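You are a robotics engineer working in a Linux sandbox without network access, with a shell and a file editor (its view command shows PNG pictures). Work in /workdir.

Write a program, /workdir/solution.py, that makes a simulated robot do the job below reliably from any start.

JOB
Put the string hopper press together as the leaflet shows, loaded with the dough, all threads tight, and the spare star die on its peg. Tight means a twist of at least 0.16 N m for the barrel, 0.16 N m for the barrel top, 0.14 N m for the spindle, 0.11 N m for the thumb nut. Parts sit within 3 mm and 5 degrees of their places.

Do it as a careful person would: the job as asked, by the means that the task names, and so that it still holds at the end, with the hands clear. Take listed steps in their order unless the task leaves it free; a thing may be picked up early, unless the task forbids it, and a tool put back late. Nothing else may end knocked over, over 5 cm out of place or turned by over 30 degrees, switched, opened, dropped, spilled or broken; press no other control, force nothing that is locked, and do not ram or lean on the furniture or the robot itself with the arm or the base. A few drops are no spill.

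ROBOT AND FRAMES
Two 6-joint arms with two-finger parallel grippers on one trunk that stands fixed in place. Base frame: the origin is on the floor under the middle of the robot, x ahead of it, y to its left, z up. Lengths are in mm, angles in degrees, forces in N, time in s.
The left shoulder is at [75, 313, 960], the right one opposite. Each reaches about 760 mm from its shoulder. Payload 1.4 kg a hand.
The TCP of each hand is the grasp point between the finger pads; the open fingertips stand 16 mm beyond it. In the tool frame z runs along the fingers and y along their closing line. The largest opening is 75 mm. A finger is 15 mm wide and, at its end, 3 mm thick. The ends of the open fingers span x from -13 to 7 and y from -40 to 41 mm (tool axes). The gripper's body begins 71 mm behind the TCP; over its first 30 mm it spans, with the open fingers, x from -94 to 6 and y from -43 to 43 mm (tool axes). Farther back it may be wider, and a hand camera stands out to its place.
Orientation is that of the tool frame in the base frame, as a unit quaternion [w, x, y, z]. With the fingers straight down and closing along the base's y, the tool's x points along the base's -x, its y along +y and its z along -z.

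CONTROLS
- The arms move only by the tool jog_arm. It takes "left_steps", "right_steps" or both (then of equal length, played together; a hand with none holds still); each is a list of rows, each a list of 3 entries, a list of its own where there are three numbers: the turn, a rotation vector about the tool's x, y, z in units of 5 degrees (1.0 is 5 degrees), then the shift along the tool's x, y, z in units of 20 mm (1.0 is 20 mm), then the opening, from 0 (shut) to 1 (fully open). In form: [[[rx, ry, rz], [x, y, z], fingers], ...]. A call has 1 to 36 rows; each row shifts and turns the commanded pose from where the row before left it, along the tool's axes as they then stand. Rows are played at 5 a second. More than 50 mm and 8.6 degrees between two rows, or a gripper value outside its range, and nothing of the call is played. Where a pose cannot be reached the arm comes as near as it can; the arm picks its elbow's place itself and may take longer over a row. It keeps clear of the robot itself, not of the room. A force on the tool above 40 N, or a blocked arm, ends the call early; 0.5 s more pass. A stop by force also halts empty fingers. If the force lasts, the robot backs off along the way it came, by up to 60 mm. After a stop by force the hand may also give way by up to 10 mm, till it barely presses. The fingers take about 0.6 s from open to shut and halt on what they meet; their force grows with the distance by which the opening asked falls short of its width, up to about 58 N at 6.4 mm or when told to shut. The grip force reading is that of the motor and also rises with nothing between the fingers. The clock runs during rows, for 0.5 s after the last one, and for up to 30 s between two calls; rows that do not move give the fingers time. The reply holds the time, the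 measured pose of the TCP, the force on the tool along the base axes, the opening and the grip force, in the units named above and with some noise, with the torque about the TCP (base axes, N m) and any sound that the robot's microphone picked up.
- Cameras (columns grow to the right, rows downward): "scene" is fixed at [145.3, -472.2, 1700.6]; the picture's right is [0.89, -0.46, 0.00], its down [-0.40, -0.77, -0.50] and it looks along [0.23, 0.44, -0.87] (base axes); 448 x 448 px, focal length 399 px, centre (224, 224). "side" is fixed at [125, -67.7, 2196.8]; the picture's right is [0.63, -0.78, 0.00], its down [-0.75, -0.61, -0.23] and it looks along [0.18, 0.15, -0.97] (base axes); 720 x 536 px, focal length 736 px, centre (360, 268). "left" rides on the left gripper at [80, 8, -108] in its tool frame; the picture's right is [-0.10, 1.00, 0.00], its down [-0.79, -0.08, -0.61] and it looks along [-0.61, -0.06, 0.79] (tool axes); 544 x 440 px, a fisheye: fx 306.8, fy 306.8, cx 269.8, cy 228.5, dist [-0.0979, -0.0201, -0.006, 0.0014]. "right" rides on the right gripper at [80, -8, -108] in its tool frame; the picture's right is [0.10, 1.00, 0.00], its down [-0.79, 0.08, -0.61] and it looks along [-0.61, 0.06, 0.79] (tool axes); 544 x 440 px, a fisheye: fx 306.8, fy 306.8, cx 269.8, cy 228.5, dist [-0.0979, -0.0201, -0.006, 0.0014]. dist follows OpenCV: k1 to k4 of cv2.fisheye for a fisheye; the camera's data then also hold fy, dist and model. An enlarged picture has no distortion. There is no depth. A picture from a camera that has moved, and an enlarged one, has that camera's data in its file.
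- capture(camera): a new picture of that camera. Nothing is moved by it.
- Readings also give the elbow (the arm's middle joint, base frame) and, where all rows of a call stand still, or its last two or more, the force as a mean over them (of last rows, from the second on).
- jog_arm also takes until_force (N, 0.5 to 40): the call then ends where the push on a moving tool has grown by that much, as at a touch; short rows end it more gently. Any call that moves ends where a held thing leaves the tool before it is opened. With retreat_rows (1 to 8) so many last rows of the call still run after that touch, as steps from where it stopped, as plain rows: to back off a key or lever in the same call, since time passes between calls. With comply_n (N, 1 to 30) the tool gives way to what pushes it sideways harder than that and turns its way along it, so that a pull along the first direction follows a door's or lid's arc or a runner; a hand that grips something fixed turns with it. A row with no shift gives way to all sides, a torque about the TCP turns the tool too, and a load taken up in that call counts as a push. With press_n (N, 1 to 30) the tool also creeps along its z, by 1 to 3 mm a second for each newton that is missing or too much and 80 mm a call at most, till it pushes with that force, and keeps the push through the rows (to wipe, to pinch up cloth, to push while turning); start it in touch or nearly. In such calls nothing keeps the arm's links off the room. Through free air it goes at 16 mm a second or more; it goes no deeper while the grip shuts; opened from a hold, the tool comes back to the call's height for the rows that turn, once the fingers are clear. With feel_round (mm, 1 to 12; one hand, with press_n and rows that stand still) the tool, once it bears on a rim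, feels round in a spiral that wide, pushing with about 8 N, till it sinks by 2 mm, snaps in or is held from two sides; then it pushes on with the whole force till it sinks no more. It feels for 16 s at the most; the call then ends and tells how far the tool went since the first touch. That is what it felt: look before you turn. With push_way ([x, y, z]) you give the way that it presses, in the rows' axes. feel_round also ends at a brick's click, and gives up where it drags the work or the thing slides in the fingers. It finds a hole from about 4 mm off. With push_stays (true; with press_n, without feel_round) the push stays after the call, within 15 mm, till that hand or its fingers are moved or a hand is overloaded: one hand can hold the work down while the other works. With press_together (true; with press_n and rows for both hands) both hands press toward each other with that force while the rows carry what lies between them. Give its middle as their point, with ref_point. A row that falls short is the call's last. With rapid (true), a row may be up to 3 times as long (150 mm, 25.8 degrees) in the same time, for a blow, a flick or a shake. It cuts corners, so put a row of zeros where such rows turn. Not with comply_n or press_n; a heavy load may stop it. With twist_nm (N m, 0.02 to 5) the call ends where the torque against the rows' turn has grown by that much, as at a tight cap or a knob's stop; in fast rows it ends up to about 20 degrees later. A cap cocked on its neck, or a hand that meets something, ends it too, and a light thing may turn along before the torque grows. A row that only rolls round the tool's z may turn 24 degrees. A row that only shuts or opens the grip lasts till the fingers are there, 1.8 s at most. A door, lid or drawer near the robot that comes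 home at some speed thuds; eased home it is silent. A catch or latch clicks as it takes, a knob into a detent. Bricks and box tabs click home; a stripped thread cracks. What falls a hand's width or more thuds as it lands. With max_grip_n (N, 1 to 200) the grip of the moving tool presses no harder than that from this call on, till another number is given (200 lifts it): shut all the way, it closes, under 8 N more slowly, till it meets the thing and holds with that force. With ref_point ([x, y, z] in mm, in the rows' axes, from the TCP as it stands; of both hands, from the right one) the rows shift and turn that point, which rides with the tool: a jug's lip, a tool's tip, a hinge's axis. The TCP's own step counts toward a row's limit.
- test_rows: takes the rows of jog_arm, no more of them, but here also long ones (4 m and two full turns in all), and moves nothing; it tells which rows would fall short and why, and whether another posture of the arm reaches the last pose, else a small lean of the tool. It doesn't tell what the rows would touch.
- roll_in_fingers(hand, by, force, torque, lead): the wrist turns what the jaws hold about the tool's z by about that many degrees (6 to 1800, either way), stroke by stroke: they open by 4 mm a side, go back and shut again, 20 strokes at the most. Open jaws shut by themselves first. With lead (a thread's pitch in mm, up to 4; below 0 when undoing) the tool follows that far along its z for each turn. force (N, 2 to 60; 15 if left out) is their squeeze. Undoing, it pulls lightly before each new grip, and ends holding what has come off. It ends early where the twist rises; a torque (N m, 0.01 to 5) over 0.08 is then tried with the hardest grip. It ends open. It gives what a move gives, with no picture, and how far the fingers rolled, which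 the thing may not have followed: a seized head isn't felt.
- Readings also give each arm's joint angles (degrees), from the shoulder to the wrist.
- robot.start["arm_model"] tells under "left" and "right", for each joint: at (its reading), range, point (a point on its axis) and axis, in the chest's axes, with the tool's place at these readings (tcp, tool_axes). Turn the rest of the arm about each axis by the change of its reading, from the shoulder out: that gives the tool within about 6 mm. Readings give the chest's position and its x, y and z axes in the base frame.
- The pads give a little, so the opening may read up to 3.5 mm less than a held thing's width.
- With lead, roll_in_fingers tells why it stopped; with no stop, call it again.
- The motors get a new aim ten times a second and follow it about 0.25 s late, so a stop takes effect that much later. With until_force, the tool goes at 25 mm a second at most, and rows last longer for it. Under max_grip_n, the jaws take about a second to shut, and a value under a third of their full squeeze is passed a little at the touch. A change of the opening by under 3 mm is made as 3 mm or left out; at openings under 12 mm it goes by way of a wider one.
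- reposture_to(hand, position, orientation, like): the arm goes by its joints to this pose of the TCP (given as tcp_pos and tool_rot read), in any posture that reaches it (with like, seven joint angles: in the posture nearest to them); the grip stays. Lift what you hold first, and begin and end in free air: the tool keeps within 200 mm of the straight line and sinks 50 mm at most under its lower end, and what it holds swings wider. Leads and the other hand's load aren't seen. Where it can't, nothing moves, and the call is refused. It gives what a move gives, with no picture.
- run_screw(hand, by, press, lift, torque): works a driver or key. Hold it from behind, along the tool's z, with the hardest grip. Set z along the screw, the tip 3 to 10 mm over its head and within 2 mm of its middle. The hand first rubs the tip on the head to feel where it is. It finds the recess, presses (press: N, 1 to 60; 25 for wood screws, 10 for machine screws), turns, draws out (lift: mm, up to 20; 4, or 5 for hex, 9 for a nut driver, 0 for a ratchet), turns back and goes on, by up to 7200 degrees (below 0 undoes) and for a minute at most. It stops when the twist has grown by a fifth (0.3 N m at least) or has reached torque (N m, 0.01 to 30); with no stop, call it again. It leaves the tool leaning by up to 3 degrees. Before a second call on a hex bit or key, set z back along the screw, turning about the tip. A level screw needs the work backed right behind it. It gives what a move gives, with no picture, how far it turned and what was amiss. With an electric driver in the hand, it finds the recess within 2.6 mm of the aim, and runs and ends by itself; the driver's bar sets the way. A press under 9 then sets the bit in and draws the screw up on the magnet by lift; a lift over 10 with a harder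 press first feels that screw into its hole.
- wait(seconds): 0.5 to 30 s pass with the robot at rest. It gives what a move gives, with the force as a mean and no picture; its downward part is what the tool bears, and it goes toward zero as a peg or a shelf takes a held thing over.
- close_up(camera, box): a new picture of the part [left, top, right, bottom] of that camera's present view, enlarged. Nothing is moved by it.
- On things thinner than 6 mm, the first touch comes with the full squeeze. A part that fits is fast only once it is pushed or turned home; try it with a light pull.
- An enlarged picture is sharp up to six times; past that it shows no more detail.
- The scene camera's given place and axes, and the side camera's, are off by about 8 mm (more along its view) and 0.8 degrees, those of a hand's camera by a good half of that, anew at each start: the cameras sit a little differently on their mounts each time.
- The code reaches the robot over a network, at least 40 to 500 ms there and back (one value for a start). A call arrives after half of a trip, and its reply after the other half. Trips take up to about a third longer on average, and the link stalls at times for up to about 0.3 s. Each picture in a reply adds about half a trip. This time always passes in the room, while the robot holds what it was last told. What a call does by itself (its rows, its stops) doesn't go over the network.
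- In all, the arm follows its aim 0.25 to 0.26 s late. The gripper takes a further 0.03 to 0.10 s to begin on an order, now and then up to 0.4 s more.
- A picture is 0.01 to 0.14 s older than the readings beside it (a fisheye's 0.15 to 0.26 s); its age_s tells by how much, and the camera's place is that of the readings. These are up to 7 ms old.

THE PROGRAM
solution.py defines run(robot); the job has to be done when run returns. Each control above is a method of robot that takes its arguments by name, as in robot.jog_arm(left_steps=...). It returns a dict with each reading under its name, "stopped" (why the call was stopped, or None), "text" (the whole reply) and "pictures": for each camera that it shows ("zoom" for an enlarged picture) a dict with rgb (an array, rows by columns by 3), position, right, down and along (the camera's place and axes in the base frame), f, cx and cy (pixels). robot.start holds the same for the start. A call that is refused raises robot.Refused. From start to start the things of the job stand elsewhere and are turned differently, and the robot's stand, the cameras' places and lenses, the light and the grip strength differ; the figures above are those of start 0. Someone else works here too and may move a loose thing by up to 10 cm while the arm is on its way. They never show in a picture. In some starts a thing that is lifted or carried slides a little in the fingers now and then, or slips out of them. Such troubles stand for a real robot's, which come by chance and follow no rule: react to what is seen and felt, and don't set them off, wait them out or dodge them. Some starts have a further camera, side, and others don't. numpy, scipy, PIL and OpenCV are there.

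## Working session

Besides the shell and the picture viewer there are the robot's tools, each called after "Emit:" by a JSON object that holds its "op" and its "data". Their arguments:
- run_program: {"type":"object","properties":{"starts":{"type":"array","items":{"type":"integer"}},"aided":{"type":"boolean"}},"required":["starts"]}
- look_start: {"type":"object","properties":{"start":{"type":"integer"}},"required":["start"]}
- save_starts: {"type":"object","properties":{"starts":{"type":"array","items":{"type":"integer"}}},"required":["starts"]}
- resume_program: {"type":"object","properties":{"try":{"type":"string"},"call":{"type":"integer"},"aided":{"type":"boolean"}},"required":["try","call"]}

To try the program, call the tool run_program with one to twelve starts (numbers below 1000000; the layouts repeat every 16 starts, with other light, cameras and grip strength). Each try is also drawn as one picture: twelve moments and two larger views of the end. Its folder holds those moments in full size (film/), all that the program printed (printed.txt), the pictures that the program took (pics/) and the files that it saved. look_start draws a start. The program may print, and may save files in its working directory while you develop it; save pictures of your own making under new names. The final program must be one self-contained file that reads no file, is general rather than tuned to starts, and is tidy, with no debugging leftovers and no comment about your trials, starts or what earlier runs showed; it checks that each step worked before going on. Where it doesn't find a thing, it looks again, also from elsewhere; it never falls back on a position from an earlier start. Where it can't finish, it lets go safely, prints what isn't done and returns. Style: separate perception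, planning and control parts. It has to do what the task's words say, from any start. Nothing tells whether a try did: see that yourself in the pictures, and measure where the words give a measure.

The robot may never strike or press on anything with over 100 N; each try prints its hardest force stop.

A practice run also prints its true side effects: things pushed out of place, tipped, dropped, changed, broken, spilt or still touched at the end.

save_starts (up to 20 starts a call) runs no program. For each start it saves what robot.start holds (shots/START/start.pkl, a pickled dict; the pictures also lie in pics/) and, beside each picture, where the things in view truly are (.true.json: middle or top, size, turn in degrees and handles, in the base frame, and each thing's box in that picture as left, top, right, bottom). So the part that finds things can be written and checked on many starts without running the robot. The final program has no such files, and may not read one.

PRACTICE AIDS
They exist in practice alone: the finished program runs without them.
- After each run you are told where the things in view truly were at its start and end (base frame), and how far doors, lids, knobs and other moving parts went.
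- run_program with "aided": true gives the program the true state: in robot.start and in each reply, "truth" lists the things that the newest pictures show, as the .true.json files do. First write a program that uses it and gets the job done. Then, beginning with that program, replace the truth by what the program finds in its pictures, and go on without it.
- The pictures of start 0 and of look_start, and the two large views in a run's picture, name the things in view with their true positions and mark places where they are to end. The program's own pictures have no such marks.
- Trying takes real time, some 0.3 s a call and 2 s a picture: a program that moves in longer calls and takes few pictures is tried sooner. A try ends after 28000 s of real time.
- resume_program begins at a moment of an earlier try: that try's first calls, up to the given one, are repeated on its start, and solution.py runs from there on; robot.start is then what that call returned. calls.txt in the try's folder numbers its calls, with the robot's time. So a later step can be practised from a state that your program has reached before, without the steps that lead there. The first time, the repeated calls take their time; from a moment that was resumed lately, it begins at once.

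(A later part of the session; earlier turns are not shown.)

Emit:
{"op": "resume_program", "data": {"try": "071_start118", "call": 307, "aided": true}}

```text
start 118: the program ran to its end; ended at 676 s after 150 calls; force stops 0; side effects: none; picture: runs/076_start118/film.png
truly, at the start (base frame, mm): press stand middle [500.0, 110.0, 761.0], turned 93.0 degrees; brass die middle [412.0, 320.0, 735.0], turned -89.0 degrees; star die middle [411.0, 425.0, 735.0], turned -89.0 degrees; dough roll middle [561.0, 414.0, 751.0], turned -116.0 degrees; piston middle [393.0, -106.0, 736.0], turned -88.0 degrees; cross handle middle [469.0, -153.0, 731.0], turned -88.0 degrees; barrel middle [547.0, -101.0, 765.0], turned -88.0 degrees; barrel top middle [514.0, 323.0, 742.0], turned -18.0 degrees; spindle middle [550.0, -206.0, 769.0], turned -88.0 degrees; thumb nut middle [395.0, -211.0, 736.0], turned -88.0 degrees; parts tray middle [477.0, 381.0, 727.0], turned -89.0 degrees; parts tray middle [469.0, -163.0, 733.0], turned -88.0 degrees
truly, at the end (base frame, mm): press stand middle [390.0, 70.0, 761.0], turned 105.0 degrees; brass die middle [384.0, 95.0, 800.0], turned -123.0 degrees; star die middle [406.0, 8.0, 741.0], turned -147.0 degrees; dough roll middle [561.0, 414.0, 751.0], turned -112.0 degrees; piston middle [393.0, -106.0, 736.0], turned -88.0 degrees; cross handle middle [469.0, -153.0, 731.0], turned -88.0 degrees; barrel middle [384.0, 94.0, 831.0], turned -13.0 degrees; barrel top middle [514.0, 323.0, 742.0], turned -18.0 degrees; spindle middle [550.0, -206.0, 769.0], turned -88.0 degrees; thumb nut middle [395.0, -211.0, 736.0], turned -88.0 degrees; parts tray middle [477.0, 381.0, 727.0], turned -89.0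 degrees; yellow t-shirt middle [532.0, 700.0, 742.0], its own corners (two of the hem, then the upper outer ends) [[481.0, 676.0, 723.0], [536.0, 706.0, 722.0], [565.0, 638.0, 721.0], [488.0, 815.0, 721.0]], the middle of its top edge [578.0, 735.0, 722.0], 22% lying open; parts tray middle [469.0, -163.0, 733.0], turned -88.0 degrees
['stopped', 'text', 'taken', 'truth', 'pictures']
38 from 44 12 0.8:37.8/4 1.9:37.4/2 3.1:37.4/2 4.2:37.4/2
38 from 44 12 1.4:38.0/2! 2.5:38.0/2 3.6:38.0/2 4.8:38.0/2
38 from 44 12 0.9:37.3/5 2.0:36.7/4 3.1:36.7/3 4.3:36.7/3
38 from 44 200 1.3:38.0/1! 2.4:38.0/2 3.5:38.0/2 4.7:38.0/2
38 from 44 200 1.3:36.9/3! 2.4:37.1/3 3.6:37.1/2 4.7:37.1/2
38 from 44 200 1.5:37.3/3! 2.7:37.3/2 3.8:37.3/3 4.9:37.3/2
38 from 44 8 1.4:38.0/1! 2.5:38.0/2 3.8:38.0/2 4.9:38.0/2
38 from 44 8 1.2:38.2/0! 2.4:38.3/1 3.5:38.3/1 4.6:38.3/0
38 from 44 8 1.3:37.4/1 2.5:37.4/1 3.6:37.4/1 4.7:37.4/1
38 from 63 1.8 1.4:47.5/0 2.5:35.5/5 3.7:38.5/1 4.8:38.5/0 6.0:38.5/0 7.1:38.5/0
38 from 63 1.8 0.8:53.5/0 2.0:38.5/2 3.1:38.3/0 4.2:38.5/0 5.4:32.2/8 6.5:38.3/1
38 from 63 1.8 1.3:47.2/0 2.5:38.3/1 3.6:38.3/1 4.7:38.3/0 5.9:38.3/0 7.0:38.3/0
38 from 63 12 1.3:46.4/0 2.5:39.4/0 3.6:39.4/0 4.7:39.4/0 5.9:39.4/0 7.0:39.4/0
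38 from 63 12 1.4:45.4/0 2.6:36.2/2 3.7:39.1/0 4.8:39.1/0 6.0:39.1/0 7.1:39.1/0
shut 1 0.8:53.1/0 1.9:38.3/1 3.1:34.7/3 4.2:34.7/4 5.3:34.7/3 6.5:34.7/3 7.6:34.7/3
shut 1 1.3:47.7/0 2.5:36.2/3 3.6:36.2/1 4.7:36.2/2 5.9:36.2/2 7.0:36.2/1 8.1:36.2/2
shut 1 1.3:48.1/0 2.5:36.4/1 3.6:36.4/2 4.7:36.4/2 5.9:36.4/2 7.0:36.4/1 8.1:36.4/2
shut 1.8 1.3:48.4/0 2.5:36.5/1 3.6:36.5/2 4.7:36.5/2 5.9:36.5/2 7.0:36.5/1 8.1:36.5/2
shut 1.8 1.4:47.5/0 2.5:36.2/2 3.6:36.2/2 4.8:36.2/2 5.9:36.2/2 7.0:36.2/2 8.2:36.2/2
shut 1.8 0.8:53.1/0 1.9:38.3/1 3.1:34.7/3 4.2:34.7/4 5.3:34.7/3 6.5:34.7/3 7.6:34.7/3
```

```bash
cd /workdir; cat > solution.py <<'E'
def run(robot):
    def row(g,z=0): return [[0,0,0],[0,0,z/20],g/75]
    def go(h,rows,**k):
        r=robot.jog_arm(**{h+'_steps':[row(g) for g in rows]},**k)
        return '%.1f%s%s'%(r[h+'_finger_gap'],'/%.1f'%r[h+'_grip_force'] if h=='left' else '','!' if r['stopped'] else '')
    for f in (200,1.8):
        for d in (0.6,1.0,1.4,1.7,2.0,2.4,2.8):
            out=[]
            for i in range(3):
                go('right',[55]*2,max_grip_n=200);a=go('right',[41]*2)
                out+=[a,go('right',[41-d]*3,max_grip_n=f),go('right',[41-d]*3),'|']
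            print('air',f,d,*out)
    for d in (1.7,2.2):
        out=[]
        for i in range(10):
            go('left',[55]*2,max_grip_n=200);go('left',[44]*2);a=go('left',[40.7]*2)
            out+=[a,go('left',[40.7-d]*3),go('left',[40.7-d]*8),'|']
        print('dough',d,*out)
    go('left',[63.4]*3)
E
```

```text
(no output)
```

Emit:
{"op": "resume_program", "data": {"try": "071_start118", "call": 307, "aided": true}}

```text
start 118: the program ran to its end; ended at 853 s after 269 calls; force stops 0; side effects: none; picture: runs/077_start118/film.png
truly, at the start (base frame, mm): press stand middle [500.0, 110.0, 761.0], turned 93.0 degrees; brass die middle [412.0, 320.0, 735.0], turned -89.0 degrees; star die middle [411.0, 425.0, 735.0], turned -89.0 degrees; dough roll middle [561.0, 414.0, 751.0], turned -116.0 degrees; piston middle [393.0, -106.0, 736.0], turned -88.0 degrees; cross handle middle [469.0, -153.0, 731.0], turned -88.0 degrees; barrel middle [547.0, -101.0, 765.0], turned -88.0 degrees; barrel top middle [514.0, 323.0, 742.0], turned -18.0 degrees; spindle middle [550.0, -206.0, 769.0], turned -88.0 degrees; thumb nut middle [395.0, -211.0, 736.0], turned -88.0 degrees; parts tray middle [477.0, 381.0, 727.0], turned -89.0 degrees; parts tray middle [469.0, -163.0, 733.0], turned -88.0 degrees
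truly, at the end (base frame, mm): press stand middle [390.0, 70.0, 761.0], turned 105.0 degrees; brass die middle [384.0, 95.0, 800.0], turned -123.0 degrees; star die middle [406.0, 8.0, 741.0], turned -147.0 degrees; dough roll middle [561.0, 415.0, 751.0], turned -116.0 degrees; piston middle [393.0, -106.0, 736.0], turned -88.0 degrees; cross handle middle [469.0, -153.0, 731.0], turned -88.0 degrees; barrel middle [384.0, 94.0, 831.0], turned -13.0 degrees; barrel top middle [514.0, 323.0, 742.0], turned -18.0 degrees; spindle middle [550.0, -206.0, 769.0], turned -88.0 degrees; thumb nut middle [395.0, -211.0, 736.0], turned -88.0 degrees; parts tray middle [477.0, 381.0, 727.0], turned -89.0 degrees; yellow t-shirt middle [532.0, 700.0, 742.0], its own corners (two of the hem, then the upper outer ends) [[481.0, 676.0, 723.0], [536.0, 706.0, 722.0], [565.0, 638.0, 721.0], [488.0, 815.0, 721.0]], the middle of its top edge [578.0, 735.0, 722.0], 22% lying open; parts tray middle [469.0, -163.0, 733.0], turned -88.0 degrees
air 200 0.6 40.7 40.7 40.7 | 40.7 40.7 40.7 | 40.7 40.7 40.7 |
air 200 1.0 40.7 40.7 40.7 | 40.7 40.7 40.7 | 40.7 40.7 40.7 |
air 200 1.4 40.7 40.7 40.7 | 40.7 40.7 40.7 | 40.7 40.7 40.7 |
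air 200 1.7 40.7 40.7 40.7 | 40.7 40.7 40.7 | 40.7 40.7 40.7 |
air 200 2.0 40.7 40.7 40.7 | 40.7 40.7 40.7 | 40.7 40.7 40.7 |
air 200 2.4 40.7 37.6 37.6 | 40.7 37.6 37.6 | 40.7 37.6 37.6 |
air 200 2.8 40.7 37.6 37.6 | 40.7 37.6 37.6 | 40.7 37.6 37.6 |
air 1.8 0.6 40.7 40.7 40.7 | 40.7 40.7 40.7 | 40.7 40.7 40.7 |
air 1.8 1.0 40.7 40.7 40.7 | 40.7 40.7 40.7 | 40.7 40.7 40.7 |
air 1.8 1.4 40.7 39.6 39.6 | 40.7 37.6 37.6 | 40.7 39.6 39.6 |
air 1.8 1.7 40.7 39.6 39.6 | 40.7 39.6 39.6 | 40.7 37.6 37.6 |
air 1.8 2.0 40.7 37.6 37.6 | 40.7 39.6 39.6 | 40.7 37.6 37.6 |
air 1.8 2.4 40.7 37.6 37.6 | 40.7 37.6 37.6 | 40.7 37.6 37.6 |
air 1.8 2.8 40.7 37.6 37.6 | 40.7 36.5 36.5 | 40.7 37.6 37.6 |
dough 1.7 40.9/0.0 38.2/1.7 38.2/1.2 | 41.0/0.1 38.3/1.5 38.3/1.7 | 40.3/0.1 37.6/2.6 37.8/2.2 | 40.9/0.2 38.2/2.0 38.2/1.9 | 41.0/0.0 38.3/1.5 38.3/1.4 | 40.3/0.0 38.9/0.1 38.9/0.2 | 40.9/0.8 38.0/1.1 38.0/1.6 | 41.0/0.2 38.2/0.9 38.2/1.1 | 41.2/0.3 38.3/0.9 38.3/0.9 | 40.3/0.2 40.3/0.1 40.3/0.0 |
dough 2.2 40.3/0.5 37.6/1.1 37.6/1.3 | 40.7/0.2 37.8/1.1 37.8/1.0 | 40.9/0.2 38.0/0.5 38.0/1.0 | 41.0/0.1 38.2/0.9 38.2/0.8 | 41.2/0.1 38.3/0.6! 38.3/1.0 | 40.3/0.2 37.4/1.4 37.4/1.2 | 40.7/0.3 37.8/0.8 37.8/1.5 | 40.9/0.3 38.0/1.1 38.0/1.4 | 41.0/0.6 38.2/0.4 38.2/1.0 | 41.0/0.3 38.3/0.4 38.3/0.3 |
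```

```bash
cd /workdir; cat > solution.py <<'E'
import random
def run(robot):
    def row(g,y=0): return [[0,0,0],[0,y/20,0],g/75]
    G=[0,0]
    def go(g,y=0,**k):
        r=robot.jog_arm(left_steps=[row(g,y),row(g),row(g)],**k);G[:]=r['left_finger_gap'],r['left_grip_force']
        return '%.1f/%.1f%s'%(*G,'!' if r['stopped'] else '')
    y=0
    for i in range(60):
        n=random.uniform(-4,4);go(60,max_grip_n=200);go(60,n-y);y=n
        go(46.6);out=[]
        while G[0]>35.5 and not (G[0]<39.4 and G[1]>0.7): out.append(go(G[0]-2.3))
        print(*out[1:],end=' | ')
    go(63.4)
E
```

```text
(no output)
```

Emit:
{"op": "resume_program", "data": {"try": "071_start118", "call": 307, "aided": true}}

```text
start 118: the program ran to its end; ended at 1039 s after 413 calls; force stops 0; side effects: press dough broken; picture: runs/078_start118/film.png
truly, at the start (base frame, mm): press stand middle [500.0, 110.0, 761.0], turned 93.0 degrees; brass die middle [412.0, 320.0, 735.0], turned -89.0 degrees; star die middle [411.0, 425.0, 735.0], turned -89.0 degrees; dough roll middle [561.0, 414.0, 751.0], turned -116.0 degrees; piston middle [393.0, -106.0, 736.0], turned -88.0 degrees; cross handle middle [469.0, -153.0, 731.0], turned -88.0 degrees; barrel middle [547.0, -101.0, 765.0], turned -88.0 degrees; barrel top middle [514.0, 323.0, 742.0], turned -18.0 degrees; spindle middle [550.0, -206.0, 769.0], turned -88.0 degrees; thumb nut middle [395.0, -211.0, 736.0], turned -88.0 degrees; parts tray middle [477.0, 381.0, 727.0], turned -89.0 degrees; parts tray middle [469.0, -163.0, 733.0], turned -88.0 degrees
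truly, at the end (base frame, mm): press stand middle [390.0, 70.0, 761.0], turned 105.0 degrees; brass die middle [384.0, 95.0, 800.0], turned -123.0 degrees; star die middle [406.0, 8.0, 741.0], turned -147.0 degrees; dough roll middle [560.0, 416.0, 751.0], turned -112.0 degrees; piston middle [393.0, -106.0, 736.0], turned -88.0 degrees; cross handle middle [469.0, -153.0, 731.0], turned -88.0 degrees; barrel middle [384.0, 94.0, 831.0], turned -13.0 degrees; barrel top middle [514.0, 323.0, 742.0], turned -18.0 degrees; spindle middle [550.0, -206.0, 769.0], turned -88.0 degrees; thumb nut middle [395.0, -211.0, 736.0], turned -88.0 degrees; parts tray middle [477.0, 381.0, 727.0], turned -89.0 degrees; yellow t-shirt middle [532.0, 700.0, 742.0], its own corners (two of the hem, then the upper outer ends) [[481.0, 676.0, 723.0], [536.0, 706.0, 722.0], [565.0, 638.0, 721.0], [488.0, 815.0, 721.0]], the middle of its top edge [578.0, 735.0, 722.0], 22% lying open; parts tray middle [469.0, -163.0, 733.0], turned -88.0 degrees
40.9/0.4 37.6/2.5 | 40.9/0.3 37.3/2.9 | 40.3/0.7 36.7/3.1 | 40.9/0.2 38.9/0.5 35.5/3.4 | 40.3/0.1 37.4/0.8 | 40.7/0.3 37.6/0.8 | 40.7/0.2 38.0/0.7 34.6/3.6 | 40.7/0.1 37.6/1.0 | 40.7/0.2 38.0/0.7 34.6/3.3 | 40.5/0.0 37.6/1.3 | 40.7/0.0 38.0/1.4 | 40.9/0.0 38.0/1.1 | 41.0/0.0 38.2/0.5 36.2/0.3 32.6/4.0! | 40.7/0.0 37.6/0.0 34.9/1.3 | 40.9/0.1 38.0/0.5 35.3/1.8 | 40.1/0.1 37.3/0.5 35.5/0.2 | 40.5/0.1 37.4/0.0 34.7/1.1 | 40.7/0.0 37.6/0.1 34.9/1.2 | 40.9/0.0 38.0/0.0 34.9/0.7 | 41.0/0.1 38.0/0.0 35.3/0.6 | 40.1/0.0 37.3/0.1 34.4/1.0 | 40.5/0.1 37.4/0.0 34.7/1.3 | 40.7/0.0 37.6/0.1 34.7/1.4 | 40.9/0.0 38.0/0.1 34.9/0.8 | 41.0/0.1 38.0/0.1 35.3/0.6 | 40.1/0.0 37.3/0.0 34.4/1.7 | 40.3/0.0 37.4/0.0 34.6/0.7 | 40.7/0.1 37.6/0.0 34.7/1.1 | 40.9/0.1 37.8/0.0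 34.9/0.8 | 41.0/0.2 38.0/0.1 35.1/0.5 | 40.1/0.1 37.1/0.1 34.4/1.8 | 40.3/0.0 37.4/0.0 34.6/1.3 | 40.7/0.0 37.6/0.1 34.7/1.3 | 40.9/0.2 37.8/0.1 34.9/0.7 | 40.9/0.0 38.0/0.1 35.1/0.8 | 40.1/0.1 37.1/0.1 34.4/1.3 | 40.3/0.0 37.4/0.1 34.6/0.9 | 40.7/0.0 37.6/0.2 34.7/0.9 | 40.9/0.1 37.8/0.2 34.9/1.1 | 41.0/0.1 38.0/0.1 35.1/1.0 | 40.1/0.0 37.1/0.4 34.4/1.8 | 40.3/0.1 37.4/0.3 34.6/0.4 | 40.7/0.1 37.6/0.0 34.7/0.8 | 40.9/0.0 37.8/0.1 34.9/1.3 | 40.9/0.1 38.0/0.1 35.1/0.7 | 40.1/0.1 37.1/0.1 34.4/1.1 | 40.3/0.1 37.4/0.1 34.6/1.1 | 40.7/0.1 37.6/0.1 34.7/1.2 | 40.9/0.0 37.8/0.1 34.9/0.7 | 40.9/0.0 38.0/0.0 35.1/0.9 | 40.1/0.1 37.1/0.0 34.4/1.6! | 40.3/0.2 37.3/0.0 34.6/1.5 | 40.7/0.2 37.6/0.0 34.7/1.1 | 40.7/0.0 37.6/0.1 34.9/1.3 | 40.9/0.0 38.0/0.1 35.1/0.8 | 40.1/0.1 37.1/0.1 34.4/1.4! | 40.3/0.0 37.3/0.0 34.6/1.2 | 40.5/0.2 37.4/0.1 34.7/0.7 | 40.7/0.1 37.6/0.0 34.9/1.3 | 40.9/0.0 38.0/0.0 35.1/0.8 |
```

```bash
cd /workdir; cat > solution.py <<'E'
import random
def run(robot):
    def row(g,y=0): return [[0,0,0],[0,y/20,0],g/75]
    G=[0,0]
    def go(g,y=0,n=2,**k):
        r=robot.jog_arm(left_steps=[row(g,y)]+[row(g)]*n,**k);G[:]=r['left_finger_gap'],r['left_grip_force']
        return '%.1f/%.1f%s'%(*G,'!' if r['stopped'] else '')
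    y=0
    for i in range(45):
        n=random.uniform(-4,4);go(60,max_grip_n=200);go(60,n-y);y=n
        go(46.8);go(43.6);go(40.5)
        g=G[0]-2.4
        print('%.1f'%G[0],go(g,max_grip_n=1),go(g,n=8),end=' | ')
    go(63.4)
E
```

```text
(no output)
```

Emit:
{"op": "resume_program", "data": {"try": "071_start118", "call": 307, "aided": true}}

```text
start 118: the program ran to its end; ended at 967 s after 316 calls; force stops 0; side effects: none; picture: runs/079_start118/film.png
truly, at the start (base frame, mm): press stand middle [500.0, 110.0, 761.0], turned 93.0 degrees; brass die middle [412.0, 320.0, 735.0], turned -89.0 degrees; star die middle [411.0, 425.0, 735.0], turned -89.0 degrees; dough roll middle [561.0, 414.0, 751.0], turned -116.0 degrees; piston middle [393.0, -106.0, 736.0], turned -88.0 degrees; cross handle middle [469.0, -153.0, 731.0], turned -88.0 degrees; barrel middle [547.0, -101.0, 765.0], turned -88.0 degrees; barrel top middle [514.0, 323.0, 742.0], turned -18.0 degrees; spindle middle [550.0, -206.0, 769.0], turned -88.0 degrees; thumb nut middle [395.0, -211.0, 736.0], turned -88.0 degrees; parts tray middle [477.0, 381.0, 727.0], turned -89.0 degrees; parts tray middle [469.0, -163.0, 733.0], turned -88.0 degrees
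truly, at the end (base frame, mm): press stand middle [390.0, 70.0, 761.0], turned 105.0 degrees; brass die middle [384.0, 95.0, 800.0], turned -123.0 degrees; star die middle [406.0, 8.0, 741.0], turned -147.0 degrees; dough roll middle [561.0, 414.0, 751.0], turned -112.0 degrees; piston middle [393.0, -106.0, 736.0], turned -88.0 degrees; cross handle middle [469.0, -153.0, 731.0], turned -88.0 degrees; barrel middle [384.0, 94.0, 831.0], turned -13.0 degrees; barrel top middle [515.0, 323.0, 742.0], turned -18.0 degrees; spindle middle [550.0, -206.0, 769.0], turned -88.0 degrees; thumb nut middle [395.0, -211.0, 736.0], turned -88.0 degrees; parts tray middle [477.0, 381.0, 727.0], turned -89.0 degrees; yellow t-shirt middle [532.0, 700.0, 742.0], its own corners (two of the hem, then the upper outer ends) [[481.0, 676.0, 723.0], [536.0, 706.0, 722.0], [565.0, 638.0, 721.0], [488.0, 815.0, 721.0]], the middle of its top edge [578.0, 735.0, 722.0], 22% lying open; parts tray middle [469.0, -163.0, 733.0], turned -88.0 degrees
40.9 38.5/0.6 38.5/0.4 | 40.5 37.6/1.0 37.6/0.8 | 40.7 36.9/1.5 36.9/1.6 | 40.9 38.0/0.8 38.0/0.4 | 40.0 36.4/1.5 36.4/2.1 | 40.3 36.5/1.0 36.5/1.8 | 40.7 36.9/1.8 36.9/1.9 | 40.9 38.0/0.4 38.0/0.4 | 40.0 36.4/2.0 36.4/1.9 | 40.3 38.0/1.2 37.8/0.7 | 40.9 37.1/0.6 37.1/1.2 | 41.0 37.3/1.2 37.3/0.8 | 40.1 37.3/0.6 37.3/1.0 | 40.3 36.5/1.8 36.5/1.2 | 40.7 37.6/1.1 37.6/0.9 | 40.7 36.9/1.1 36.9/1.1 | 40.9 38.0/0.6 38.0/0.8 | 41.0 37.3/1.2 37.3/1.1 | 40.1 36.4/1.4 36.4/1.6 | 40.3 36.7/1.1 36.7/1.9 | 40.7 36.9/1.1 36.9/1.2 | 40.9 37.1/0.8 37.1/1.2 | 40.1 36.4/1.8 36.4/2.2 | 40.3 36.5/1.0 36.5/1.8 | 40.7 36.9/1.2 36.9/1.2 | 40.9 37.1/1.5 37.1/1.5 | 40.1 36.4/1.5 36.4/1.5 | 40.3 37.4/0.9 37.4/0.9 | 40.5 38.2/0.1 38.2/0.5 | 40.1 36.4/1.3 36.4/1.4 | 40.3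 36.7/1.3 36.7/1.3 | 40.7 38.3/0.8 38.3/0.5 | 40.3 37.4/0.6 37.4/0.6 | 40.5 37.6/0.7 37.6/0.8 | 40.7 37.6/1.1 37.6/0.7 | 40.7 37.8/0.7 37.8/0.7 | 40.9 37.1/0.9 37.1/1.4 | 41.0 37.3/1.2 37.3/1.2 | 40.1 36.4/1.5 36.4/1.3 | 40.3 37.6/1.2 37.6/0.9 | 40.7 36.7/1.2 36.7/0.7 | 40.9 38.0/0.5 38.0/0.8 | 40.9 37.1/1.5 37.1/1.0 | 40.1 36.4/2.0 36.4/1.2 | 40.3 36.5/1.1 36.5/1.0 |
```

```bash
cd /workdir; wc -l src/*.py; cat src/00_head.py src/20_models.py
```

```text
    25 src/00_head.py
   307 src/10_geometry.py
   208 src/20_models.py
    41 src/25_chain.py
   262 src/30_fit.py
   167 src/32_search.py
   103 src/34_reckon.py
   296 src/36_world.py
   395 src/40_plan.py
   313 src/50_arm.py
   588 src/60_job.py
  2705 total
"""Puts the string hopper press together as its leaflet shows.

Lengths are in mm, angles in degrees, forces in N. Poses are 4 x 4 matrices; a twist is a
shift followed by a rotation vector, both along the base axes.
"""

from contextlib import suppress
from copy import copy
from dataclasses import dataclass, replace
from functools import cache, cached_property
from itertools import product

import cv2
import numpy as np
from scipy.optimize import LinearConstraint, milp
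from scipy.spatial import ConvexHull, QhullError
from scipy.spatial.transform import Rotation


class Trouble(Exception):
    """A step did not work out."""


# What the calculations raise if a picture or a reading makes no sense.
MISREADINGS = (ValueError, QhullError, cv2.error)


# ======================================================================
# The kit and the robot. Each part has its own frame, with z up from its underside.
# ======================================================================

FULL_GAP = 75.0
PLATE = (-25.0, 183.6, 135.6, 30.0)     # middle along x, length, width, corner radius
PEG_X = -89.1                           # the stand's frame lies on the axis of its ring
RING_WIDTH, RING_TOP = 54.0, 82.0
TRAY_FLOOR = 4.0
SQUARE_MOUTH = 241.5                    # the handle's height when it meets the spindle's square


@dataclass
class Grip:
    """How the fingers hold a part."""

    width: float                # the part's width there,
    height: float               # the height of the fingertips on it,
    leeway: float = 2.0         # and how far that may be off
    squeeze: float = 40.0
    bite: float = 9.0           # how much less than the width the fingers are asked for
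    floor: float = 0.0          # the height of what lies under the fingertips

    @property
    def opening(self):
        return min(self.width + 22, FULL_GAP)

    def height_at(self, tilt):
        """The fingertips' height with the hand tilted, so that their low corners stay clear."""
        return max(self.height, self.floor + 1 + 6 * np.sin(np.radians(tilt)))


@dataclass(eq=False)
class Kind:
    """What is known of a part beforehand."""

    name: str
    shapes: list
    colours: tuple              # the colour classes that it shows
    height: float
    radius: float
    grip: Grip                  # for carrying it
    twirl: Grip = None          # for turning it down its thread
    waist: Grip = None          # for taking it when it has fallen over
    leans: tuple = ()           # the angles at which it may come to rest after a fall
    tilt: float = 10.0          # the tilt of the hand that suits it best
    weight: float = 0.0
    period: float = 0.0         # the turn after which it looks the same; 0 if it is round
    rest: float = TRAY_FLOOR    # the height over the table at which it waits
    holder: tuple = ()          # shapes that stay behind when it is taken
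    patch: tuple = ()           # the shapes that show its colour, if not all do
    pierced: bool = None        # whether the middle of its top is a hole, if that tells it apart
    seat: tuple = (0, 0, 0)     # its place in the stand's frame
    mouth: float = 0.0          # the height of its underside when it first meets the press,
    play: float = 0.8           # how far aside it may be there,
    release: float = 0.0        # and the height at which it is let go or its thread begins
    rocking: float = 3.5        # how far it may lean in its seat
    pitch: float = 0.0
    tight: float = 0.0          # the twist in N m that it needs


def stand_shapes():
    x, length, width, corner = PLATE
    levels = ((2.0, 1.4), (3.4, 0.0), (10.3, 0.0), (11.7, 1.4))
    plate = [c for z, cut in levels
             for c in slab(x, 0, z, length - 2 * cut, width - 2 * cut, corner - cut)]
    shapes = [
        Block(plate, crease=60),
        Turned([(20.4, 61), (36.03, 61), (36.03, 70), (27.02, 70), (27.02, 81.15), (26.4, 82),
                (24.8, 82), (24.1, 81.3), (24.1, 79), (20.4, 79), (20.4, 70)], plain=(5, 7)),
        Turned([(0, 11.7), (13, 11.7), (13, 19.8), (2.7, 19.8), (2.7, 27.8), (1.45, 29.9),
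                (0, 29.9)], pose((PEG_X, 0, 0)))]
    for out in map(heading, (0, 120, 240)):
        shapes += [rod(out * 55.85 + UP * 18, out * 54.4 + UP * 38, 4.2),
                   rod(out * 52.6 + UP * 46, out * 38.7 + UP * 60, 4.2),
                   Turned([(0, 11.7), (7.9, 11.7), (5.95, 16.7), (0, 16.7)], pose(out * 56.1))]
    return shapes


def handle_shapes():
    shapes = [box((-11, 11), (-10.8, 10.8), (0, 7.7))]
    shapes += [Lines(slab(0, 0, z, 9.9, 9.9, 0)) for z in (0, 7.7)]
    rounding = [(3.9 * (1 - np.sin(a)), 3.9 * (1 - np.cos(a))) for a in np.radians((0, 30, 60, 90))]
    for side in (-1, 1):
        wood = [c for rise, cut in rounding for z in (rise, 15 - rise)
                for c in slab(41 * side, 0, z, 42 - 2 * cut, 17.8 - 2 * cut, 3.9 - cut, 3)]
        shapes += [Block(wood, crease=89), box((11 * side, 20 * side), (-7, 7), (1.2, 6.7))]
    return shapes


STAND = Kind(
    "stand", stand_shapes(), ("red", "brass"), RING_TOP, 130, Grip(RING_WIDTH, 76.5, squeeze=50),
    period=360, rest=0)
STAR_DIE = Kind(
    "star die", [disc(23.5, 0, 3)], ("pale",), 3, 23.5, Grip(47, -2.5, 1.5, 20, floor=-10),
    leans=(22,), weight=0.3, rest=14, pierced=True, seat=(PEG_X, 0, 19.8), mouth=29.9, release=21)
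BRASS_DIE = Kind(
    "brass die", [disc(23.5, 0.45, 2.55)], ("brass",), 3, 23.5, Grip(47, -1.3, 1, 20, floor=-10),
    leans=(22,), tilt=0, weight=0.3, rest=14, seat=(0, 0, 79), mouth=82, release=82, rocking=1.8)
BARREL = Kind(
    "barrel",
    [Turned([(27.5, 0), (30.55, 0), (30.55, 15.1), (26.5, 18.4), (26.5, 80.8), (25.2, 82),
             (22.45, 82), (22.45, 12), (27.5, 12)], plain=(5,))],
    ("brass",), 82, 31, Grip(53.2, 52, 4), Grip(53.2, 52, 4), waist=Grip(53.2, 46), leans=(93.5,),
    weight=3.3, seat=(0, 0, 70), mouth=82, release=76, pitch=2, tight=0.16)
DOUGH = Kind(
    "dough",
    [Turned([(0, 0), (18.7, 0), (20.7, 2), (20.7, 51), (18.7, 54), (0, 54)], plain=(1, 3))],
    ("pale",), 54, 20.7, Grip(41.4, 41, 3.5, squeeze=1.8, bite=41.4),
    waist=Grip(41.4, 27, squeeze=1.8, bite=41.4), leans=(90,),
    weight=0.8, pierced=False, seat=(0, 0, 82), mouth=152, release=125)
PISTON = Kind(
    "piston",
    [Turned([(0, 0), (20.1, 0), (21.5, 1.4), (21.5, 8), (8, 8), (8, 24), (0, 24)], plain=(1,))],
    ("pale",), 24, 21.5, Grip(16, 13, 2.5, 30, floor=8), waist=Grip(43, 4.7), leans=(130,),
    weight=0.5, pierced=False, seat=(0, 0, 136), mouth=152, release=138)
TOP = Kind(
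    "barrel top",
    [Turned([(27, 0), (30, 0), (30, 20), (26, 24), (11, 24), (11, 36), (6.5, 36), (5.3, 34.8),
             (5.3, 10), (27, 10)], plain=(7, 8, 9))],
    ("brass",), 36, 30, Grip(22, 27, 1.5, 45, floor=24.5), Grip(60, 7, 2.5),
    waist=Grip(60, 10), leans=(90, 141, 180),
    weight=1.8, seat=(0, 0, 142), mouth=152, release=148, pitch=2, tight=0.16)
SPINDLE = Kind(
    "spindle",
    [Turned([(0, 0), (3.7, 0), (4.95, 1.3), (4.95, 60), (11.95, 60), (11.95, 72), (2.92, 72),
             (2.92, 89), (2, 90.3), (0, 90.3)], plain=(1, 3, 6, 7)),
     Block([*slab(0, 0, 72, 8.56, 8.56, 0.6, 1), *slab(0, 0, 78.9, 8.56, 8.56, 0.6, 1),
            *slab(0, 0, 79.5, 7.36, 7.36, 0)], crease=30)],
    ("pale",), 90, 12, Grip(24, 60), Grip(24, 60, squeeze=55), waist=Grip(24, 66), leans=(83,),
    weight=0.8, period=90, holder=(Turned([(6.2, 0), (11, 0), (11, 22), (6.2, 22)]),),
    patch=(Turned([(0, 60), (12, 60), (12, 72), (4, 72), (3, 90), (0, 90)]),),
    seat=(0, 0, 162), mouth=178, play=1.4, release=174, pitch=3, tight=0.14)
HANDLE = Kind(
    "cross handle", handle_shapes(), ("wood", "pale"), 15, 63, Grip(21.6, 2, 1.2),
    waist=Grip(21.6, 2.5, 1.5, bite=21.6), leans=(180,),
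    weight=0.6, period=180, seat=(0, 0, 234), mouth=252.3, release=235.5)
NUT = Kind(
    "thumb nut", [Turned([(0, 0), (11, 0), (11, 20), (6, 24), (0, 24)])],
    ("brass",), 24, 11, Grip(22, 14, 1.5, 45), Grip(22, 13, 1.5, 60),
    waist=Grip(22, 10), leans=(90,),
    weight=0.5, seat=(0, 0, 242), mouth=252.3, release=248, pitch=1, tight=0.11)
PARTS = (STAR_DIE, BRASS_DIE, BARREL, DOUGH, PISTON, TOP, SPINDLE, HANDLE, NUT)


def has_fallen(frame):
    return frame[2, 2] < 0.7


def footing(kind, frame):
    """The point under a part's middle at the height of its lowest corner."""
    corners = np.vstack(Group(kind.shapes, frame).hulls())
    return np.r_[(corners.min(0) + corners.max(0))[:2] / 2, corners[:, 2].min()]


@cache
def held_shapes(kind, gap):
    """A part's shapes between fingers that close along its y. The dough gives in the grip."""
    if kind is not DOUGH:
        return kind.shapes
    squash = np.clip(gap / kind.grip.width, 0.7, 1)
    ring = np.array([heading(angle) for angle in np.arange(0, 360, 7.5)]) * (1, squash, 0)
    corners = np.vstack([ring * r + UP * z for r, z in kind.shapes[0].profile if r])
    return [Block(corners, crease=30)]


FINGERTIP = np.array([0.6, 0.0, 16.0])      # the middle between the fingers' ends, in tool axes
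FINGER_FRONT = 6.55
# Cuts through a finger: z, back edge inside and outside, thickness in front and at the back.
FINGER_CUTS = ((16.0, -5.3, -5.3, 2.96, 2.96), (-10.65, -28.1, -28.1, 7.14, 7.04),
               (-32.0, -42.7, -48.7, 15.6, 14.65), (-50.0, -96.0, -96.0, 23.0, 18.0),
               (-60.0, -96.0, -96.0, 23.0, 18.0))
# Balls (x, y, z, radius) round the gripper's body, its camera and the wrist.
HAND_BALLS = np.array([(x, y, -80, 22) for x in (-80, -45, -10) for y in (-42, -14, 14, 42)]
                      + [(88, y, -120, 26) for y in (-12, 12)] + [(45, 0, -135, 28)]
                      + [(-44, 0, z, 48) for z in (-130, -170, -210, -240)], float)
TRUNK = box((-80, 160), (-390, 390), (0, 900))      # with the shelf that the arms stand on


def finger_cut(index, gap, side):
    z, inner_back, outer_back, front, back = FINGER_CUTS[index]
    y = gap / 2 + 0.0246 * (FINGERTIP[2] - z)
    return np.array([(FINGER_FRONT, side * y, z), (inner_back, side * y, z),
                     (outer_back, side * (y + back), z), (FINGER_FRONT, side * (y + front), z)])


def hand_shapes(gap):
    """The gripper as its camera sees it; only the fingers' ends are modelled closely."""
    seams = [cut[0] for cut in FINGER_CUTS[1:]]
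    pieces = [[Block(np.vstack([finger_cut(i + end, gap, side) for end in (0, 1)]), 170, seams)
               for side in (-1, 1)] for i in range(len(FINGER_CUTS) - 1)]
    body = box((-100, 12), (-66, 66), (-200, -56))
    return [*pieces[0], *pieces[1], Group([*pieces[2], *pieces[3], body], blank=True)]


@cache
def hand_balls(gap):
    """Balls (x, y, z, radius) that cover the hand's surface, in tool axes."""
    points = []
    for side in (-1, 1):
        for i, rows in enumerate((6, 3, 3)):
            for share in np.arange(rows + (i == 2)) / rows:
                cut = (1 - share) * finger_cut(i, gap, side) + share * finger_cut(i + 1, gap, side)
                for a, b in (cut[:2], cut[2:]):
                    points += list(np.linspace(a, b, 2 + int(norm(a - b) / 9)))
    return np.vstack([np.c_[points, np.zeros(len(points))], HAND_BALLS])
```

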